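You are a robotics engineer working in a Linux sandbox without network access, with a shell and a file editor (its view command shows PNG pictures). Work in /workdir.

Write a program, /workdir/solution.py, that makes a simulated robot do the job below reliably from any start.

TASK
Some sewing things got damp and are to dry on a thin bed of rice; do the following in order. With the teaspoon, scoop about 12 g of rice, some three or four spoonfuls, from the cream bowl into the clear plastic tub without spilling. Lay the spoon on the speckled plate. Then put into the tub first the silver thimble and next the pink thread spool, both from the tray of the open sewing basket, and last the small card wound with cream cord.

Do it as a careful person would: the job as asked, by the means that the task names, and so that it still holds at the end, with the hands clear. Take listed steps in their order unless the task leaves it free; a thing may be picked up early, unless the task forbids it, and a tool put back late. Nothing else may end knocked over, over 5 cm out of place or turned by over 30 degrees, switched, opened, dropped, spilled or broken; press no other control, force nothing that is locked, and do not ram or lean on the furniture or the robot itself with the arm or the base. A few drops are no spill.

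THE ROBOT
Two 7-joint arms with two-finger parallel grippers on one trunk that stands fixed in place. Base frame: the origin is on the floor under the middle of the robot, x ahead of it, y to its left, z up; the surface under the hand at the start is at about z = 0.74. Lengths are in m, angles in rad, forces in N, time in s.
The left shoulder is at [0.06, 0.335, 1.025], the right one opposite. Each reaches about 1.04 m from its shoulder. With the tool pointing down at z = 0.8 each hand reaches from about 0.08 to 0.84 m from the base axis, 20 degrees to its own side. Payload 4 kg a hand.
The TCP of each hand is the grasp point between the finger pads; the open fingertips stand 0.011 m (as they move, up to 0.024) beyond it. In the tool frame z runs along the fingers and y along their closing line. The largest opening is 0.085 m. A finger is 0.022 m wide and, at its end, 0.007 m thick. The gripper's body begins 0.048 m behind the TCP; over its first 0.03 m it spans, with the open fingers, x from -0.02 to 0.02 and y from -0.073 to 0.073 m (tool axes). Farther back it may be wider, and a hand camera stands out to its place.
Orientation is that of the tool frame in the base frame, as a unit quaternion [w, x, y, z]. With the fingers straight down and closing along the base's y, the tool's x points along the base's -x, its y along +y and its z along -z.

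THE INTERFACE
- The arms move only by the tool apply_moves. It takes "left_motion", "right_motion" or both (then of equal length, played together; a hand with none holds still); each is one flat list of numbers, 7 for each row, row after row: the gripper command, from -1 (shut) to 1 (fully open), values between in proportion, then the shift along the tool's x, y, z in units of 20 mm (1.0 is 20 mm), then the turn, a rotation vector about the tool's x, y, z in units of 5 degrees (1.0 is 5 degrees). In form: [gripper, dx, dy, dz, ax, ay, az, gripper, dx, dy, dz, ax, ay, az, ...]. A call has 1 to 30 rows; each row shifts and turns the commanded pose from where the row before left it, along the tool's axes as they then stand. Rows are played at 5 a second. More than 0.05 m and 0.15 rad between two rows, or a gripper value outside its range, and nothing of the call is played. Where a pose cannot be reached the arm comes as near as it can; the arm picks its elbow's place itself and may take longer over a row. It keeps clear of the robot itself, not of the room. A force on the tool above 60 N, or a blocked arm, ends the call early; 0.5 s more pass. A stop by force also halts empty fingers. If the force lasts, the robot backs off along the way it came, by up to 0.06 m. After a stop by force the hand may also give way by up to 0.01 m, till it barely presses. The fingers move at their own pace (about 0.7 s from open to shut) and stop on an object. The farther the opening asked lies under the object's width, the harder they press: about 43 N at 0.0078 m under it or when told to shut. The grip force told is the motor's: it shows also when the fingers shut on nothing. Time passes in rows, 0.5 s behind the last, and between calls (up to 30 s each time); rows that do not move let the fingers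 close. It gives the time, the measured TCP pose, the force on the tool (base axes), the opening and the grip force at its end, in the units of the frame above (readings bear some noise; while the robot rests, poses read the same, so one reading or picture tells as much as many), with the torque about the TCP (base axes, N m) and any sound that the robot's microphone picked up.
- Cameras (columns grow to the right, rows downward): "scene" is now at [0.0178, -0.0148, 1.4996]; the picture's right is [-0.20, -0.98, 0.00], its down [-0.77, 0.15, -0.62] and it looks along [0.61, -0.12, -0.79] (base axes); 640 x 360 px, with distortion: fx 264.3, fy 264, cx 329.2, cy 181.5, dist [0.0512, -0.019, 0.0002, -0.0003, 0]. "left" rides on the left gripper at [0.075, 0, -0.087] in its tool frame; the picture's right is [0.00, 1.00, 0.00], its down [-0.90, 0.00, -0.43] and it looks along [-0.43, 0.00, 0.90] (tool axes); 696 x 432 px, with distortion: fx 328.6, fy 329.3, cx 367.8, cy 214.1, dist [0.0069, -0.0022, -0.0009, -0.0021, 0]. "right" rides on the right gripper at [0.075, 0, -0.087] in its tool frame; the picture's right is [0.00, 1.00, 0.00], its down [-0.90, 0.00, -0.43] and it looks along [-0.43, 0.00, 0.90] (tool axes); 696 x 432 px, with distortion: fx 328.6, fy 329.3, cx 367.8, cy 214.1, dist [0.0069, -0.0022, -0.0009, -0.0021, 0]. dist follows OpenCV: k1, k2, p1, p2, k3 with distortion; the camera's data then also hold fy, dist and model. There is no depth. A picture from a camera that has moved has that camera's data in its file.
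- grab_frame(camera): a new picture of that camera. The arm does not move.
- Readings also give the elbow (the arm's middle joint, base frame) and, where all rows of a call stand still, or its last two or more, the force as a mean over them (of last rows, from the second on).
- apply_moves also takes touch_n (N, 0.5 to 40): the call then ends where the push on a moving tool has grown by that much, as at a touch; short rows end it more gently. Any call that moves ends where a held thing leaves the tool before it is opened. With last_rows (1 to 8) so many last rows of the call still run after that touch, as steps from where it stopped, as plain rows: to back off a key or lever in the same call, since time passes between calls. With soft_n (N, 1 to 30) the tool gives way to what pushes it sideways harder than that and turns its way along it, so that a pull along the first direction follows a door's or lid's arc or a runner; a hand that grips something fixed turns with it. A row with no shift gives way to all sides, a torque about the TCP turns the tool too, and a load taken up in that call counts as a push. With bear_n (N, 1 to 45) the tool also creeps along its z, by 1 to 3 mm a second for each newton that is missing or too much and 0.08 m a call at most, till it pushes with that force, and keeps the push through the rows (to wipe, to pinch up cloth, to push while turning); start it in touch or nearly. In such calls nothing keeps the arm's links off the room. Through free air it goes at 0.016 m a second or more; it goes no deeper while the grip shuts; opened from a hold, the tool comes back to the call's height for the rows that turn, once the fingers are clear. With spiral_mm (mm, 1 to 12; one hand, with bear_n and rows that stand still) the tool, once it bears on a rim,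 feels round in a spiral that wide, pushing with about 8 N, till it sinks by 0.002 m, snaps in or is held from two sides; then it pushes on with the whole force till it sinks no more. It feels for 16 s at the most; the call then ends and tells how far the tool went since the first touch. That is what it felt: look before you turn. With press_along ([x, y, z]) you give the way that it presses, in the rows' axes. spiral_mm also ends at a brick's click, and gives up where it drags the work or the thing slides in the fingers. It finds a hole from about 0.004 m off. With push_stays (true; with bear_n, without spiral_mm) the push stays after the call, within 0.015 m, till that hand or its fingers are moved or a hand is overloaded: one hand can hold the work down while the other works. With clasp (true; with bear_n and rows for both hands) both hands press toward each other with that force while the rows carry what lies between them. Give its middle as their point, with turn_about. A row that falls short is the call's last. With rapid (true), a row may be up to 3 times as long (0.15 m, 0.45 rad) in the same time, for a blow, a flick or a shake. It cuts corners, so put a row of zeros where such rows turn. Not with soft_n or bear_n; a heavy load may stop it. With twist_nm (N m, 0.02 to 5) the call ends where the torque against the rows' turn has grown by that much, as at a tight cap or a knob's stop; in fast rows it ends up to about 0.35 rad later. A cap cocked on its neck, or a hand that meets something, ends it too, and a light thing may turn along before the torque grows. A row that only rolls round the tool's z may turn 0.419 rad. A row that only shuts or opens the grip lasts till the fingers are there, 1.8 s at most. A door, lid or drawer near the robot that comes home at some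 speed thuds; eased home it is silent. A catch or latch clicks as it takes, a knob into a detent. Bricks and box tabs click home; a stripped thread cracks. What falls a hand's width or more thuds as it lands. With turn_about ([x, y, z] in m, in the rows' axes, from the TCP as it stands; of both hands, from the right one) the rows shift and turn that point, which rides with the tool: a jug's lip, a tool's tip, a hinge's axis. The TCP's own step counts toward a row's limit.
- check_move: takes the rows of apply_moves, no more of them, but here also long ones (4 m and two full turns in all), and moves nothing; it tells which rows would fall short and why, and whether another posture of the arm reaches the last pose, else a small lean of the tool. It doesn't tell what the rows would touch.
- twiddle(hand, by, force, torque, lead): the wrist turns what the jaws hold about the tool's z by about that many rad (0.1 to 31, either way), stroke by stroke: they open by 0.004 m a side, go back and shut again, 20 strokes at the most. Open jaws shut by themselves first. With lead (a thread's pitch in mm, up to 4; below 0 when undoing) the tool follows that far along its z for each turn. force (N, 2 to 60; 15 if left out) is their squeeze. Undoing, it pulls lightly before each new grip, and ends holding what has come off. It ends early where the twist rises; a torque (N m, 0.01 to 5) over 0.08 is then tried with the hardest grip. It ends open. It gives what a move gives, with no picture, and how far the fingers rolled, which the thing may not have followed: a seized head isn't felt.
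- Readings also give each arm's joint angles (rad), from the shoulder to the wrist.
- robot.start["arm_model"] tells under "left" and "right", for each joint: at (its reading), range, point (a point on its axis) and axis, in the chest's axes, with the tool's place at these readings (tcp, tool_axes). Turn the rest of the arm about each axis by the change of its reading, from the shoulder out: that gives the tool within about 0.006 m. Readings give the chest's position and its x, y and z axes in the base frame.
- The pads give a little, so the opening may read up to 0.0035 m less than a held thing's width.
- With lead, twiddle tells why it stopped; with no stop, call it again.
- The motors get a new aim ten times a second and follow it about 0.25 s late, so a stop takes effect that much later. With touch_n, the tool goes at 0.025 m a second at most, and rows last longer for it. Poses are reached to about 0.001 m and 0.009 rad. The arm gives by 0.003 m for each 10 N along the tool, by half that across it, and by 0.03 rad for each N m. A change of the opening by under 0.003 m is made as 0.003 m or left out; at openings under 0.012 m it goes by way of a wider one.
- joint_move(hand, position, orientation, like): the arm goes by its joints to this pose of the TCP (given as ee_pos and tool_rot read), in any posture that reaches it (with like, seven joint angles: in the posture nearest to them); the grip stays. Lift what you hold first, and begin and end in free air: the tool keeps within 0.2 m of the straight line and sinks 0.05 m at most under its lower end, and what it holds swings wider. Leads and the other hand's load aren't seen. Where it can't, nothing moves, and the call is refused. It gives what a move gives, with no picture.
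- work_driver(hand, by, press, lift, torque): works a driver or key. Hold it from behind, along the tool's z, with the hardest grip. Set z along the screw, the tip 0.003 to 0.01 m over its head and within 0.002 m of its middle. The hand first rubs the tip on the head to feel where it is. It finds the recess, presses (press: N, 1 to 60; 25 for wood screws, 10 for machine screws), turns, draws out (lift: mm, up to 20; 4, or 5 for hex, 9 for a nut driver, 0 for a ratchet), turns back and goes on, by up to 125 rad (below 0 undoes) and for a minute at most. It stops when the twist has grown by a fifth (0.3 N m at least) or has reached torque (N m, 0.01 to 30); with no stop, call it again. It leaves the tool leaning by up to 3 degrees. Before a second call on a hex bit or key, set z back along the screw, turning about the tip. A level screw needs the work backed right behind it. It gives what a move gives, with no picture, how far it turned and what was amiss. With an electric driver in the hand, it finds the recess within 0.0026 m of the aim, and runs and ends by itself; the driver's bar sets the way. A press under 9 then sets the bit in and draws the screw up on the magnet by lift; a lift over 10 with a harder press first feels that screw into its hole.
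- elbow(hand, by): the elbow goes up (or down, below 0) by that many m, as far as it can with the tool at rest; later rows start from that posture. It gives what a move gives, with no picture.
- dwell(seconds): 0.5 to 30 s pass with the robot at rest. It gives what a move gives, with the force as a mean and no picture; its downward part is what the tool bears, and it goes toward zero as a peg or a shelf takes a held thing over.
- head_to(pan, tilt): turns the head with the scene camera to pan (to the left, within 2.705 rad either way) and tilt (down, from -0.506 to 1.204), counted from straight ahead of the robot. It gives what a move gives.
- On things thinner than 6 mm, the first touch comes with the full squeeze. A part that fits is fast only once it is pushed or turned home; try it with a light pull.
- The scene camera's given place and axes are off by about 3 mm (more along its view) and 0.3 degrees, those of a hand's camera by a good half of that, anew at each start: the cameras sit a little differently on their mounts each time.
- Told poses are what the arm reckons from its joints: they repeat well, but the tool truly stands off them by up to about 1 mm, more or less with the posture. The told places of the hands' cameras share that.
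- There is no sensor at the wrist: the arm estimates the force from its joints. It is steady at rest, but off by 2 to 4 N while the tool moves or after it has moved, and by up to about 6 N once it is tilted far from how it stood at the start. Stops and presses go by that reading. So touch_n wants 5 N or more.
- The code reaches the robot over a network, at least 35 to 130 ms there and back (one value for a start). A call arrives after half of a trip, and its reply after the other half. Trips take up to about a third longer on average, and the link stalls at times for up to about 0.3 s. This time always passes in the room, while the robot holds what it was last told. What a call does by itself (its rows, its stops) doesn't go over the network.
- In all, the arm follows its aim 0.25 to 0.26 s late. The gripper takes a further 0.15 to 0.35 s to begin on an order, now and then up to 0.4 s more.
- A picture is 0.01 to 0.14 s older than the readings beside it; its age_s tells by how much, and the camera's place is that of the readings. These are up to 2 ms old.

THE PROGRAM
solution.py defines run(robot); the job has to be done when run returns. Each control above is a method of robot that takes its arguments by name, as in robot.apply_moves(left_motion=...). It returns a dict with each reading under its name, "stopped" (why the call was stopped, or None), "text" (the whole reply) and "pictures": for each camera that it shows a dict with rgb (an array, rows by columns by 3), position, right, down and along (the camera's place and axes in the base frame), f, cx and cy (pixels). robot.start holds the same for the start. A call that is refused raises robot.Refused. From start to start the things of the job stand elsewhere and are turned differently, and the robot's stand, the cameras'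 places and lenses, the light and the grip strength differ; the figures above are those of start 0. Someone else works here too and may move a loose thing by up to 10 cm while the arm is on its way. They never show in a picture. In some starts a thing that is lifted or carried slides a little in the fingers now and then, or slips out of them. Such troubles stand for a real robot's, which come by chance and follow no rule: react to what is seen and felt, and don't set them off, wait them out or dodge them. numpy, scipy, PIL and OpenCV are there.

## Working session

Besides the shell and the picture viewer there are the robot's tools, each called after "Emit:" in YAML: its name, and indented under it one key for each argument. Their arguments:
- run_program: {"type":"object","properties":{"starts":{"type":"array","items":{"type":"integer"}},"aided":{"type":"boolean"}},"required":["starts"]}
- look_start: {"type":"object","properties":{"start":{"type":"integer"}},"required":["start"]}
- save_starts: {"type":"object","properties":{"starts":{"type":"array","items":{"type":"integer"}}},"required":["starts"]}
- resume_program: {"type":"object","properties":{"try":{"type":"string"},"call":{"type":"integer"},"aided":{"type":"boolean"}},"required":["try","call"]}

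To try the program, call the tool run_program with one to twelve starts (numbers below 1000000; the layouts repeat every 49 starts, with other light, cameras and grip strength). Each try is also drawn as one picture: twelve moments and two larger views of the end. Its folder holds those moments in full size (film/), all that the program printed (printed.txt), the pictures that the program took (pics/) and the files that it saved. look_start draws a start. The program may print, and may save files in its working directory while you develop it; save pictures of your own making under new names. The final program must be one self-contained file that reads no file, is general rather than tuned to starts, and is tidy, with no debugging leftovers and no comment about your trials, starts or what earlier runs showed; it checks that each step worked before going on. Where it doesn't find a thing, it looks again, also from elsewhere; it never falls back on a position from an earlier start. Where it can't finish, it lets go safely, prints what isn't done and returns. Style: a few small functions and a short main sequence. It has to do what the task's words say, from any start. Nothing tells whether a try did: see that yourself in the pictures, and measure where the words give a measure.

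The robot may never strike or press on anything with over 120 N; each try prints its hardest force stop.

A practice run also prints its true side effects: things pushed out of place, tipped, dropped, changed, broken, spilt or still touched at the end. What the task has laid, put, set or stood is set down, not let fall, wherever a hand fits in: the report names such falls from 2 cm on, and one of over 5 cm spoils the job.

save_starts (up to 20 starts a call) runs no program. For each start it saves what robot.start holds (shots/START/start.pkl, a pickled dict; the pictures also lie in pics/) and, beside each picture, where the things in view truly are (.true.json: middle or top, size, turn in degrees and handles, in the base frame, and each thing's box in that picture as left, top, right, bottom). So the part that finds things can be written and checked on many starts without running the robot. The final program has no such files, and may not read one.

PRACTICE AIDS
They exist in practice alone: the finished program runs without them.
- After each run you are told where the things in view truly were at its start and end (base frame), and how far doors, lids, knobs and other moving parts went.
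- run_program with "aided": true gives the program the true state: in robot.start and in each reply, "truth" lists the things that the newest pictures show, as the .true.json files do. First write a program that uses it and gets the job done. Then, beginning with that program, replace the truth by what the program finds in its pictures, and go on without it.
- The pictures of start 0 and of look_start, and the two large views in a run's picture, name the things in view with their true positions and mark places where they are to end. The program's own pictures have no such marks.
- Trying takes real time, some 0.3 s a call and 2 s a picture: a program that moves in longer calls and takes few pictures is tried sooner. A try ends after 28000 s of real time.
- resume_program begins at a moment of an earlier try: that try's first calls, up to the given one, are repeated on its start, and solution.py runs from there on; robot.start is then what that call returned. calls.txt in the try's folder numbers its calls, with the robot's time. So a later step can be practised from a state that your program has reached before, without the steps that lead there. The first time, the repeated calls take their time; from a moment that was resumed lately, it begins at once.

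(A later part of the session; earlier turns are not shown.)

```bash
cd /workdir && ls dev && wc -l dev/p*.py && cat tools/build.sh && cat dev/p1*.py dev/p2*.py
```

```text
base.py
cand0.pkl
cand1.pkl
clut.pkl
e1.py
e2.py
e3.py
e4.py
e5.py
e6.py
e7.py
e8.py
e9.py
fake.py
hook.py
load.py
p1_geom.py
p2_vision.py
p3_shapes.py
p4_room.py
p5_arm.py
p6_steps.py
parts.pkl
replay.py
spoonsets.pkl
t1.py
t10.py
t11.py
t12.py
t13.py
t14.py
t15.py
t16.py
t17.py
t18.py
t19.py
t2.py
t20.py
t21.py
t22.py
t3.py
t30.py
t31.py
t32.py
t33.py
t34.py
t4.py
t40.py
t41.py
t42.py
t43.py
t44.py
t45.py
t46.py
t47.py
t48.py
t49.py
t5.py
t50.py
t51.py
t51b.py
t52.py
t53.py
t54.py
t6.py
t7.py
t8.py
t9.py
t_hand.py
thimbles.pkl
thimsets.pkl
   83 dev/p1_geom.py
  141 dev/p2_vision.py
  107 dev/p3_shapes.py
  161 dev/p4_room.py
  129 dev/p5_arm.py
  367 dev/p6_steps.py
  988 total
cd /workdir; cat dev/p[0-9]_*.py "$@" > solution.py; python -m py_compile solution.py && wc -l solution.py
import contextlib
import itertools

import cv2
import numpy as np
from scipy.spatial import KDTree
from scipy.spatial.transform import Rotation

TABLE = 0.74
SHOULDERS = {"left": (0.06, 0.335, 1.025), "right": (0.06, -0.335, 1.025)}
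POSTURES = {"left": [-0.5, -0.3, -0.3, 2.0, -0.2, 1.0, 0.3], "right": [-0.2, 0.1, -0.8, 1.7, -0.3, 1.1, 1.2]}
LEAST_YAW = {"left": 150.0, "right": -115.0}    # where the last joint's range begins
ARM_SPAN = 0.722                                # shoulder to wrist, elbow still a little bent
HAND_LENGTH = 0.31                              # wrist to TCP
LENS = np.array([0.075, 0.0, -0.087])           # hand camera in the tool frame
DETOURS = [(size * np.cos(a), size * np.sin(a), 0) for size in (0.07, 0.14, 0.22) for a in np.arange(8) * np.pi / 4]


class Trouble(Exception):
    """A step did not work out."""


class NoRoom(Trouble):
    """None of the ways to do a step is clear and in reach."""


# ---------------------------------------------------------------- poses (4 x 4, angles in degrees)

def frame(point=(0, 0, 0), yaw=0.0, pitch=0.0, roll=0.0):
    pose = np.eye(4)
    pose[:3, :3] = Rotation.from_euler("ZYX", [yaw, pitch, roll], degrees=True).as_matrix()
    pose[:3, 3] = point
    return pose


def hand(point, yaw, lean=0.0):
    """Fingers down, camera side towards yaw, fingers leaning to that side by lean."""
    return frame(point, yaw, -lean, 180.0)


def apply(pose, points):
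    return np.asarray(points, float) @ pose[:3, :3].T + pose[:3, 3]


def inverse(pose):
    return np.linalg.inv(pose)


def raised(pose, height):
    return frame((0, 0, height)) @ pose


def pinned(pose, own_point, place):
    """The pose shifted so that its own_point lies at place."""
    return frame(np.asarray(place) - apply(pose, own_point)) @ pose


def heading(pose):
    return np.degrees(np.arctan2(pose[1, 0], pose[0, 0]))


def wrap(angle, least=-180.0):
    return (angle - least) % 360.0 + least


def turn_between(a, b):
    return Rotation.from_matrix(a[:3, :3].T @ b[:3, :3]).as_rotvec()


def gap_between(a, b):
    return np.linalg.norm(a[:3, 3] - b[:3, 3])


def blend(a, b, part):
    pose = np.eye(4)
    pose[:3, :3] = a[:3, :3] @ Rotation.from_rotvec(part * turn_between(a, b)).as_matrix()
    pose[:3, 3] = a[:3, 3] + part * (b[:3, 3] - a[:3, 3])
    return pose


def tip_depth(opening):
    """How far the fingertips stand beyond the TCP."""
    return np.sqrt(0.0575 ** 2 - (opening / 2 - 0.0055) ** 2) - 0.0335


# ---------------------------------------------------------------- pictures

def project(picture, points):
    rays = (points - picture["position"]) @ np.array([picture[k] for k in ("right", "down", "along")]).T
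    x, y = np.moveaxis(rays[..., :2] / np.maximum(rays[..., 2:], 1e-3), -1, 0).clip(-1.6, 1.6)
    k1, k2, p1, p2, _ = picture["dist"]
    r = x * x + y * y
    gain = 1 + r * (k1 + r * k2)
    u = picture["cx"] + picture["f"] * (x * gain + 2 * p1 * x * y + p2 * (r + 2 * x * x))
    v = picture["cy"] + picture["fy"] * (y * gain + 2 * p2 * x * y + p1 * (r + 2 * y * y))
    return np.stack([u, v], -1).astype(np.float32)


def prepared(picture, pose, opening):
    """The picture with its log brightness and a mask that leaves out the fingers."""
    picture = {key: np.array(value) for key, value in picture.items()}
    rgb = picture["rgb"].astype(np.float32)
    free = np.ones(rgb.shape[:2], np.float32)
    inner, tip = opening / 2 - 0.002, tip_depth(opening)
    pad = [(x, y, z) for x in (-0.012, 0.013) for y in (inner, inner + 0.013) for z in (tip + 0.002, tip - 0.04)]
    links = [(x, y, z) for x in (-0.02, 0.021) for y, z in
             ((inner, tip - 0.04), (inner + 0.032, tip - 0.046), (0.073, -0.075), (0.0, -0.075))]
    for part, side in itertools.product((pad, links), (1, -1)):
        corners = project(picture, apply(pose, np.array(part) * (1, side, 1)))
        cv2.fillConvexPoly(free, cv2.convexHull(corners.astype(np.int32)), 0)
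    return dict(picture, rgb=rgb, free=free, light=np.log(rgb @ np.float32([0.2, 0.3, 0.5]) + 15))


def lattice(origin, count, cell, height=0.0):
    """A square of points in the plane of origin, x along the rows and y along the columns."""
    x, y = np.mgrid[-count:count + 1, -count:count + 1] * cell
    return apply(origin, np.stack([x, y, np.full_like(x, height)], -1))


def sample(picture, layer, points):
    return cv2.remap(picture[layer], project(picture, points), None, cv2.INTER_LINEAR)


def edge_field(pictures, points, faint):
    """Layers over all pictures: rise of light (2), edge of either sign (2), edge strength, seen at all."""
    total = np.zeros((6, *points.shape[:2]), np.float32)
    for picture in pictures:
        free = cv2.erode(sample(picture, "free", points), np.ones((5, 5)))
        gx, gy = np.gradient(cv2.GaussianBlur(sample(picture, "light", points), (0, 0), 0.8))
        gx, gy = (gx, gy) / np.sqrt(gx * gx + gy * gy + faint * faint)
        total += free * np.array([gx, gy, gx * gx - gy * gy, 2 * gx * gy, gx * gx + gy * gy, free])
    return total / np.maximum(total[5], 1)


def turned_marks(marks, yaw, cell):
    """The cells that the marks fall on at that yaw, and what they ask of the edge field's layers."""
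    normal, (light, edge, calm) = marks[:, 3] + np.radians(yaw), marks[:, 4:].T
    wanted = [light * np.cos(normal), light * np.sin(normal), edge * np.cos(2 * normal), edge * np.sin(2 * normal), -calm]
    return np.round(apply(frame(yaw=yaw), marks[:, :3])[:, :2] / cell).astype(int), np.array(wanted)


def score_maps(pictures, shape, guess, steps, yaws, cell, layer):
    """For each yaw, the fit at each cell within steps of guess; heights are taken in steps of layer."""
    size = int(np.linalg.norm(shape["marks"][:, :2], axis=1).max() / cell) + 2
    levels = np.round(shape["marks"][:, 2] / layer)
    scores = np.zeros((len(yaws), 2 * steps + 1, 2 * steps + 1), np.float32)
    for marks in (shape["marks"][levels == level] for level in set(levels)):
        field = edge_field(pictures, lattice(guess, steps + size, cell, marks[:, 2].mean()), shape["faint"])
        for score, yaw in zip(scores, yaws):
            cells, wanted = turned_marks(marks, yaw, cell)
            for k in np.flatnonzero(wanted.any(1)):
                stencil = np.zeros((2 * size + 1, 2 * size + 1), np.float32)
                np.add.at(stencil, tuple(cells.T + size), wanted[k])
                score += cv2.matchTemplate(field[k], stencil, cv2.TM_CCORR)
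    return scores


def peaks(pictures, shape, guess, reach, yaws, cell, layer, count):
    """The poses in the plane of guess at which the shape fits best."""
    steps = int(reach / cell)
    scores = score_maps(pictures, shape, guess, steps, yaws, cell, layer)
    for _ in range(count):
        turn, row, column = np.unravel_index(scores.argmax(), scores.shape)
        yield guess @ frame(((row - steps) * cell, (column - steps) * cell, 0), yaws[turn])
        scores[np.abs(wrap(yaws - yaws[turn])) < 50, max(row - 7, 0):row + 8, max(column - 7, 0):column + 8] = -np.inf


def quality(pictures, shape, pose, in_view):
    """How well the worse half of the shape's outline is borne out; 0 if too little of it is in view."""
    marks, cell = shape["marks"], shape["cell"]
    cells, wanted = turned_marks(marks, 0, cell)
    size, levels = np.abs(cells).max() + 3, np.round(marks[:, 2] / 0.003) * 0.003
    values = np.zeros((6, len(marks)))
    for z in set(levels):
        field = edge_field(pictures, lattice(pose, size, cell, z), shape["faint"])
        values[:, levels == z] = field[(slice(None), *(cells[levels == z].T + size))]
    weights = np.abs(marks[:, 4:6]).sum(1)
    fits, outline = (values[:5] * wanted).sum(0), (weights > 0) & (values[5] > 0.5)
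    if outline.sum() < in_view * (weights > 0).sum():
        return 0.0
    parts = np.sort([part.mean() for part in np.array_split(fits[outline] / weights[outline], 12)])
    return float(parts[:6].mean() + fits[weights == 0].sum() / weights.sum())


def refine(pictures, shape, guess, reach=0.005, in_view=0.8):
    """(quality, pose) of the shape close to guess."""
    yaws = np.linspace(-6, 6, 9) if shape["period"] else np.zeros(1)
    pose = next(peaks(pictures, shape, guess, reach, yaws, shape["cell"], 0.006, 1))
    return quality(pictures, shape, pose, in_view), pose


def search(pictures, shape, guess, reach, count=10):
    """Likely (quality, pose) of the shape within reach of guess, the best first."""
    rough = peaks(pictures, shape, guess, reach, np.arange(0, shape["period"] or 1, 6.0), 2 * shape["cell"], 0.014, count)
    return sorted((refine(pictures, shape, pose) for pose in rough), key=lambda found: -found[0])


def colour(picture, points):
    """Log red, green and blue at those of the points that are in view."""
    return np.log(sample(picture, "rgb", points[None])[sample(picture, "free", points[None]) > 0.99] + 5)


def relief(first, second, cell=0.0014):
    """Points on the edges of whatever stands on the table, from two pictures taken side by side."""
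    base = second["position"] - first["position"]
    points = lattice(frame((*first["position"][:2], TABLE), np.degrees(np.arctan2(base[1], base[0])) - 90), 340, cell)
    views = [(np.log(sample(p, "rgb", points) / 15 + 1) * 85).astype(np.uint8) for p in (first, second)]
    free = [cv2.erode(sample(p, "free", points), np.ones((9, 9))) > 0.99 for p in (first, second)]
    shift = cv2.StereoSGBM_create(-20, 80, 7, 1200, 7200, 1, 31, 20, 200, 1, cv2.STEREO_SGBM_MODE_HH).compute(*views) / 16
    rows, columns = np.indices(shift.shape)
    edges = cv2.blur(np.abs(cv2.Sobel(cv2.GaussianBlur(views[0], (0, 0), 1), cv2.CV_32F, 1, 0)), (5, 5)).max(2)
    sure = (shift > 1) & (edges > 12) & free[0] & free[1][rows, (columns - shift.clip(0)).astype(int)]
    part = shift[sure] * cell / (shift[sure] * cell + np.linalg.norm(base))
    return points[sure] + part[:, None] * (first["position"] - points[sure])


def clutter(pictures):
    """Columns of points that fill what the pairs of pictures show standing on the table."""
    points = np.concatenate([relief(*pair) for pair in zip(pictures[::2], pictures[1::2])])
    _, cube, counts = np.unique(np.round(points / 0.01), axis=0, return_inverse=True, return_counts=True)
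    tops = np.transpose([np.bincount(cube, column) / counts for column in points.T])[counts >= 15]
    tops = tops[tops[:, 2] > TABLE + 0.015]
    tops = tops[KDTree(tops).query_ball_point(tops, 0.03, return_length=True) >= 8]
    return np.array([(x, y, z) for x, y, top in tops for z in np.arange(top, TABLE, -0.02)]).reshape(-1, 3)
```

```bash
cd /workdir && cat dev/p3*.py dev/p4*.py
```

```text
# ---------------------------------------------------------------- what the things look like

def ring(radius, z, half=(0.0, 0.0)):
    """A circle, or with half a rectangle with corners of that radius, counter-clockwise."""
    a = np.radians(np.arange(2.5, 365, 5))
    unit = np.c_[np.cos(a), np.sin(a)]
    return np.c_[radius * unit + np.sign(unit) * half, np.full(len(a), z)]


def marks(line, light=0.0, edge=0.0, calm=0.0, shift=0.0):
    """Marks along a line (shifted to its right), weighted for: lighter on its left, any edge, no edge."""
    line = np.asarray(line, float)
    run = np.r_[0, np.cumsum(np.linalg.norm(np.diff(line, axis=0), axis=1))]
    points = np.transpose([np.interp(np.arange(0.0005, run[-1], 0.001), run, column) for column in line.T])
    dx, dy, _ = np.gradient(points, axis=0).T
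    normal = np.arctan2(dx, -dy)
    points[:, :2] -= shift * np.c_[np.cos(normal), np.sin(normal)]
    return np.c_[points, normal, np.full((len(points), 3), (light, edge, calm))]


def stripe(line, width, light=0.0, edge=0.0):
    return np.r_[marks(line, light, edge, shift=width / 2), marks(line, -light, edge, shift=-width / 2)]


def shape(cell, faint, least, period, *parts, seat=frame()):
    """Grid size, edge strength that counts as faint, least quality, yaw after which it looks the same, frame for grasping."""
    return dict(cell=cell, faint=faint, least=least, period=period, marks=np.concatenate(parts), seat=seat)


def flat_spoon(outline, least):
    return shape(0.001, 0.05, least, 360, marks(outline[:9], edge=0.6), marks(outline[8:-8], edge=1.3), marks(outline[-9:], edge=0.6),
                 marks(outline, calm=0.5, shift=0.008), marks([(-0.082, -0.005, 0.005), (-0.082, 0.005, 0.005)], calm=6))


def leaning_spoon(pitch, sunk, least):
    attitude = pinned(frame(pitch=pitch), TIP if pitch > 0 else SPOON_SIDE[0], (0, 0, -sunk))
    return shape(0.001, 0.05, least, 360, marks(apply(attitude, SPOON_OUTLINE), edge=1), seat=attitude @ frame((0, 0, -0.006)))


def lying(outline, least):
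    return shape(0.0008, 0.04, least, 180, marks(outline, light=1), marks(outline, calm=0.5, shift=0.007), seat=frame((0, 0, -0.005)))


def wall(foot, rim, height, half=(0.0, 0.0)):
    """Points on a round or rounded wall whose radius goes from foot to rim."""
    rings = np.linspace((foot, 0.0), (rim, height), int(height / 0.015) + 2)
    return np.concatenate([marks(ring(radius, z, half))[::6, :3] for radius, z in rings])


def sheet(corner, *sides):
    a, b = [np.linspace((0, 0, 0), side, int(np.linalg.norm(side) / 0.01) + 2) for side in sides]
    return (corner + a[:, None] + b).reshape(-1, 3)


# The spoon's right edge from the handle's end to the tip, as it lies on a table.
SPOON_SIDE = np.array([(-70, 0, 1.5), (-69, -3, 1.5), (-65, -4.4, 1), (-56, -4.4, 1), (-40, -3.8, 3), (-20, -3.1, 7),
                       (0, -2.4, 10), (18, -2.2, 12), (25, -3.5, 11), (29, -8.5, 11), (34, -12, 11), (40, -14, 11),
                       (46, -14.4, 11), (53, -13.2, 11), (60, -10.6, 11), (66, -6.8, 11), (69, -3.5, 11),
                       (70, 0, 11)]) / 1000
SPOON_OUTLINE = np.r_[SPOON_SIDE, SPOON_SIDE[-2::-1] * (1, -1, 1)]
TIP = SPOON_SIDE[-1]
UPTURNED = frame((0, 0, 0.0135), 0, 3, 180)
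IN_BOWL = {f"spoon at {pitch} in the bowl": leaning_spoon(pitch, sunk, 0.15) for pitch, sunk in ((-22, 0), (20, 0), (27, 0), (38, 0.012))}
IN_TUB = {f"spoon at {pitch} in the tub": leaning_spoon(pitch, 0, 0.25) for pitch in (20, 27)}

SHAPES = {
    "bowl": shape(0.0015, 0.06, 0.45, 0, marks(ring(0.075, 0.067), light=1)),
    "plate": shape(0.002, 0.06, 0.4, 0, marks(ring(0.108, 0.025), light=1)),
    "tub": shape(0.0012, 0.05, 0.3, 180, marks(ring(0.011, 0.05, (0.034, 0.054)), light=1)),
    "glass": shape(0.0012, 0.02, 0.15, 0, marks(ring(0.0432, 0.148), light=0.5, edge=0.5), marks(ring(0.028, 0.008), edge=0.7)),
    "tray": shape(0.001, 0.04, 0.4, 360, marks(ring(0.002, 0.026, (0.131, 0.088)), light=0.5),
                  stripe(ring(0.005, 0.026, (0.117, 0.0755)), 0.0033, edge=0.5),
                  stripe([(0, -0.08, 0.026), (0, 0.08, 0.026)], 0.0037, edge=1),
                  stripe([(-0.12, 0, 0.026), (0, 0, 0.026)], 0.0037, edge=1)),
    "spoon": flat_spoon(SPOON_OUTLINE, 0.23),
    "upturned spoon": flat_spoon(apply(UPTURNED, SPOON_OUTLINE[::-1]), 0.255),
    "laid spoon": shape(0.0015, 0.15, 0.15, 360, marks(SPOON_OUTLINE, light=-1)),
    "card": shape(0.001, 0.06, 0.3, 180, marks(ring(0.005, 0.016, (0.0245, 0.025)), light=1),
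                  *[stripe([(x, -0.02, 0.028), (x, 0.02, 0.028)], 0.0035, -0.4) for x in np.arange(-2.5, 3) * 0.0086]),
    "spool": shape(0.0006, 0.03, 0.5, 0, marks(ring(0.0145, 0.03), light=1), marks(ring(0.0035, 0.03), light=-3)),
    "thimble": shape(0.0008, 0.02, 0.21, 0, marks(ring(0.0062, 0.021), edge=1), marks(ring(0.0094, 0.0), edge=0.5)[::3],
                     marks(ring(0.0025, 0.021), calm=0.5)),
    "lying thimble": lying(ring(0.004, 0.008, (0.0068, 0.0038)), 0.25),
    "lying spool": lying(ring(0.001, 0.0145, (0.012, 0.014)), 0.4),
    **IN_BOWL, **IN_TUB,
}

# How a thing can look once it has fallen, in general and in certain vessels.
FALLEN = {"spoon": ["spoon", "upturned spoon"], "thimble": ["thimble", "lying thimble"], "spool": ["spool", "lying spool"],
          "card": ["card"], ("spoon", "plate"): ["laid spoon"], ("spoon", "bowl"): IN_BOWL, ("spoon", "tub"): IN_TUB}

VESSELS = {"tray": (0.0, 0.125), "bowl": (0.03, 0.055), "tub": (0.006, 0.055), "plate": (0.011, 0.06)}   # floor: height, radius
BODIES = {
    "bowl": wall(0.06, 0.076, 0.068),
    "plate": wall(0.08, 0.108, 0.026),
    "tub": wall(0.005, 0.011, 0.05, (0.034, 0.054)),
    "glass": wall(0.032, 0.043, 0.148),
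    "tray": np.r_[wall(0.003, 0.003, 0.026, (0.117, 0.0755)), wall(0.002, 0.002, 0.088, (0.133, 0.092)) - (0, 0, 0.07),
                  sheet((0, -0.08, 0), (0, 0.16, 0), (0, 0, 0.026)), sheet((-0.12, 0, 0), (0.12, 0, 0), (0, 0, 0.026)),
                  sheet((-0.135, 0.095, 0.019), (0.27, 0, 0), (0, 0.058, 0.179))],
    "spoon": marks(SPOON_OUTLINE)[::10, :3],
    "card": wall(0.005, 0.005, 0.028, (0.03, 0.025)),
    "spool": wall(0.0145, 0.0145, 0.03),
    "thimble": wall(0.0095, 0.0065, 0.021),
}


# ---------------------------------------------------------------- where the things are

def is_pink(pictures, pose):
    """Whether the spool's thread, seen from the side, is pink against its white end."""
    tints = []
    for picture in pictures:
        x, y, z = picture["position"] - pose[:3, 3]
        side = [(0.0125 * np.cos(a), 0.0125 * np.sin(a), height)
                for a in np.arctan2(y, x) + np.linspace(-0.5, 0.5, 7) for height in (0.006, 0.009, 0.012, 0.015)]
        thread, end = colour(picture, pose[:3, 3] + side), colour(picture, apply(pose, ring(0.009, 0.03)))
        if np.hypot(x, y) > 0.25 * z and len(thread) and len(end):
            tints.append((np.median(thread, 0) - np.median(end, 0)) @ (1, -2, 1))
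    return bool(tints) and np.median(tints) > 0.04


def is_short(pictures, pose):
    """Whether the light streak along the spoon's handle ends where a spoon does, unlike that of a cord."""
    lengths = [0]
    for picture in pictures:
        points = lattice(pose, 130, 0.001, 0.005)
        light, free = sample(picture, "light", points), sample(picture, "free", points) > 0.99
        handle = np.s_[70:150, 125:136]
        if free[handle].mean() > 0.7:
            streaks = cv2.connectedComponents(np.uint8(free & (light > np.median(light[free]) + 0.85)))[1]
            cells = np.argwhere(np.isin(streaks, streaks[handle]) & (streaks > 0))
            lengths.append(np.linalg.norm(np.ptp(cells, 0)) if len(cells) else 0)
    return np.median(lengths[1:] or lengths) < 150


def bowl_shift(pictures, place, cell=0.0004):
    """From where the spoon's bowl would be with the spoon at place, to where it is."""
    outline = marks(SPOON_OUTLINE[6:-6] - (0, 0, TIP[2]), edge=1)
    place, wanted, fits = place @ frame((0, 0, TIP[2])), turned_marks(outline, 0, cell)[1], 0
    shifts = np.mgrid[-30:31, -4:5, -20:21].reshape(3, -1).T / 1000
    for picture in pictures:
        field, eye = edge_field([picture], lattice(place, 300, cell), 0.05), apply(inverse(place), picture["position"])
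        rays = outline[:, :3] + shifts[:, None] - eye
        cells = np.float32((eye[:2] - rays[..., :2] * eye[2] / rays[..., 2:]) / cell + 300)[..., ::-1]
        fits += sum(cv2.remap(field[k], cells, None, cv2.INTER_LINEAR) @ wanted[k] for k in (2, 3))
    return shifts[fits.argmax()]


def holds_up(look, pictures, pose):
    """Tells a thing from others of much the same outline."""
    if look in FALLEN["spoon"]:
        return is_short(pictures, pose) and (look == "spoon" or bowl_shift(pictures, pose)[2] < -0.0055)
    return look != "spool" or is_pink(pictures, pose)


def sureness(look, fit, pose):
    """Over 1 if the fit is good enough. The thimble mirrors a pale vessel, so it is fainter there than on the table."""
    return fit / SHAPES[look]["least"] * (2 if look == "thimble" and pose[2, 3] > TABLE + 0.003 else 1)


def rice_cover(picture, tub):
    """Which square millimetres of the tub's floor are covered with rice: grains are lighter than it, their gaps darker."""
    inside = np.hypot(*(np.abs(np.mgrid[-32:33, -52:53]) - [[[21]], [[41]]]).clip(0)) < 11
    light = sample(picture, "light", lattice(tub, 52, 0.001, 0.004)[20:-20])
    rough = cv2.blur(np.abs(cv2.Laplacian(light, -1)), (7, 7))
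    light -= np.median(light[inside & (rough <= np.percentile(rough[inside], 15))])
    grains = inside & ((light > max(0.4 * np.percentile(light[inside], 97), 0.06)) | (light < -0.08))
    return inside & (cv2.morphologyEx(np.uint8(grains), cv2.MORPH_CLOSE, np.ones((3, 3))) > 0)


class Room:
    """What is known of the table: the places of the things, and the clutter besides them."""

    def __init__(self):
        self.places, self.clutter, self.overview = {}, np.zeros((0, 3)), []
        self.lost = set()       # things whose place is only where to start looking
        self.looks = {name: name for name in BODIES}                # the shape each was last seen in; None after a mishap
        self.extent = np.array([[np.inf] * 3, [-np.inf] * 3])      # of all that was seen to stand on the table
        self.doubts, self.spoonfuls = [], 0

    def settle(self, name, pose):
        """Notes the thing's place; what stands there is no clutter."""
        self.places[name] = pose
        self.lost.discard(name)
        body, points = apply(pose, BODIES[name])[:, :2], self.clutter
        self.extent[:, :2] = np.minimum(self.extent[0, :2], body.min(0)), np.maximum(self.extent[1, :2], body.max(0))
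        if name == "tray":
            own = KDTree(body).query(points[:, :2])[0] < 0.015
            own |= (np.abs(apply(inverse(pose), points)) < (0.12, 0.08, 0.015)).all(1)
        else:
            own = np.linalg.norm(points[:, :2] - pose[:2, 3], axis=1) < np.linalg.norm(body - pose[:2, 3], axis=1).max() + 0.015
        self.clutter = points[~own]

    def lose(self, name, near):
        self.places[name], self.looks[name] = frame(near), None
        self.lost.add(name)

    def doubt(self, name):
        """The thing could not be taken where it seemed to be."""
        self.doubts.append(self.places[name])
        self.lose(name, self.places[name][:3, 3])

    def possible(self, pose, vessel):
        """Whether a thing can be there: on the table, not under a vessel, and not where grasps have failed twice."""
        under = [np.linalg.norm((self.places[other] - pose)[:2, 3]) < VESSELS[other][1] for other in set(VESSELS) & set(self.places)]
        return 0.2 < pose[0, 3] < 0.9 and (vessel or not any(under)) and sum(gap_between(pose, old) < 0.012 for old in self.doubts) < 2

    def confirm(self, name, picture):
        """Whether the thing is about where it was; notes its exact place."""
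        shape = SHAPES[self.looks[name]]
        fit, pose = refine([picture], shape, self.places[name] @ inverse(shape["seat"]), 0.008, in_view=0.4)
        sure = sureness(self.looks[name], fit, pose) > 1
        if sure:
            self.settle(name, pose @ shape["seat"])
        return sure

    def find(self, name, pictures, guess, reach, vessel=None):
        """Whether the thing is within reach of guess; notes its place and its look."""
        looks = [name] if self.looks[name] == name else FALLEN.get((name, vessel), FALLEN[name])
        found = [(sureness(look, fit, pose), look, pose) for look in looks for fit, pose in search(pictures, SHAPES[look], frame(guess), reach)]
        for sure, look, pose in sorted(found, key=lambda each: -each[0]):
            place = pose @ frame(yaw=180 * (SHAPES[look]["period"] == 180 and heading(pose) > 90)) @ SHAPES[look]["seat"]
            if sure > 1 and self.possible(place, vessel or name in VESSELS) and holds_up(look, pictures, pose):
                self.looks[name] = look
                self.settle(name, place)
                return True
        return False

    def cloud(self, *ignored):
        known = set(self.places) - self.lost - set(ignored)
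        return np.concatenate([self.clutter, *(apply(self.places[name], BODIES[name]) for name in known)])

    def free_places(self, name, near, yaws):
        """Poses for the thing on bare table, the roomiest and those nearest to near first."""
        points = lattice(frame((0.55, -0.15, TABLE)), 250, 0.002)
        fields = np.array([edge_field([picture], points, 0.1)[4:] for picture in self.overview])
        busy, seen = sum(cv2.blur(edges, (7, 7)) > 0.17 for edges in fields[:, 0]), fields[:, 1].sum(0)
        bare = (seen > 0.5) & (busy <= seen / 2) & ((points > self.extent[0]) & (points < self.extent[1]))[..., :2].all(2)
        room = cv2.distanceTransform(np.pad(bare, 1).astype(np.uint8), cv2.DIST_L2, 5)[1:-1, 1:-1] * 0.002
        spots = points[::10, ::10][room[::10, ::10] > 0.03]
        space = KDTree(self.cloud(name)[:, :2]).query(spots[:, :2])[0]
        merit = np.minimum(space, 0.145 if name == "spoon" else 0.11) - 0.2 * np.linalg.norm(spots[:, :2] - near[:2], axis=1)
        for place in (frame(spot, yaw) for spot in spots[np.argsort(-merit)] for yaw in yaws):
            cells = np.round((apply(place, BODIES[name]) - points[0, 0])[:, :2] / 0.002).astype(int).clip(0, 500)
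            if room[tuple(cells.T)].min() > 0.025:
                yield place


def hand_boxes(opening, load):
    """Boxes (low corner, high corner) round the hand's half with positive y and what it holds."""
    inner, tip = opening / 2, tip_depth(opening)
    finger = [(-0.011, inner, tip - 0.05, 0.011, inner + out, tip - back)
              for out, back in ((0.008, 0), (0.014, 0.024), (0.02, 0.031), (0.026, 0.038))]
    rest = [(-0.02, 0, -0.11, 0.02, inner + 0.032, tip - 0.045), (-0.02, 0, -0.105, 0.02, 0.064 + inner / 4, -0.06),
            (-0.038, 0, -0.14, 0.038, 0.045, -0.065), (0, 0, -0.14, 0.094, 0.02, -0.083), (-0.05, 0, -0.36, 0.075, 0.05, -0.14)]
    return np.r_[finger, rest, np.c_[load, load][load[:, 1] >= 0]]


def clearance(pose, boxes, cloud, most=0.03):
    """The distance between the hand at that pose and the cloud."""
    points = apply(inverse(pose), cloud)
    points[:, 1] = np.abs(points[:, 1])
    near = points[((points > boxes[:, :3].min(0) - most) & (points < boxes[:, 3:].max(0) + most)).all(1), None]
    outside = np.maximum(boxes[:, :3] - near, near - boxes[:, 3:]).clip(0)
    return np.sqrt((outside ** 2).sum(2).min(initial=most ** 2))
```

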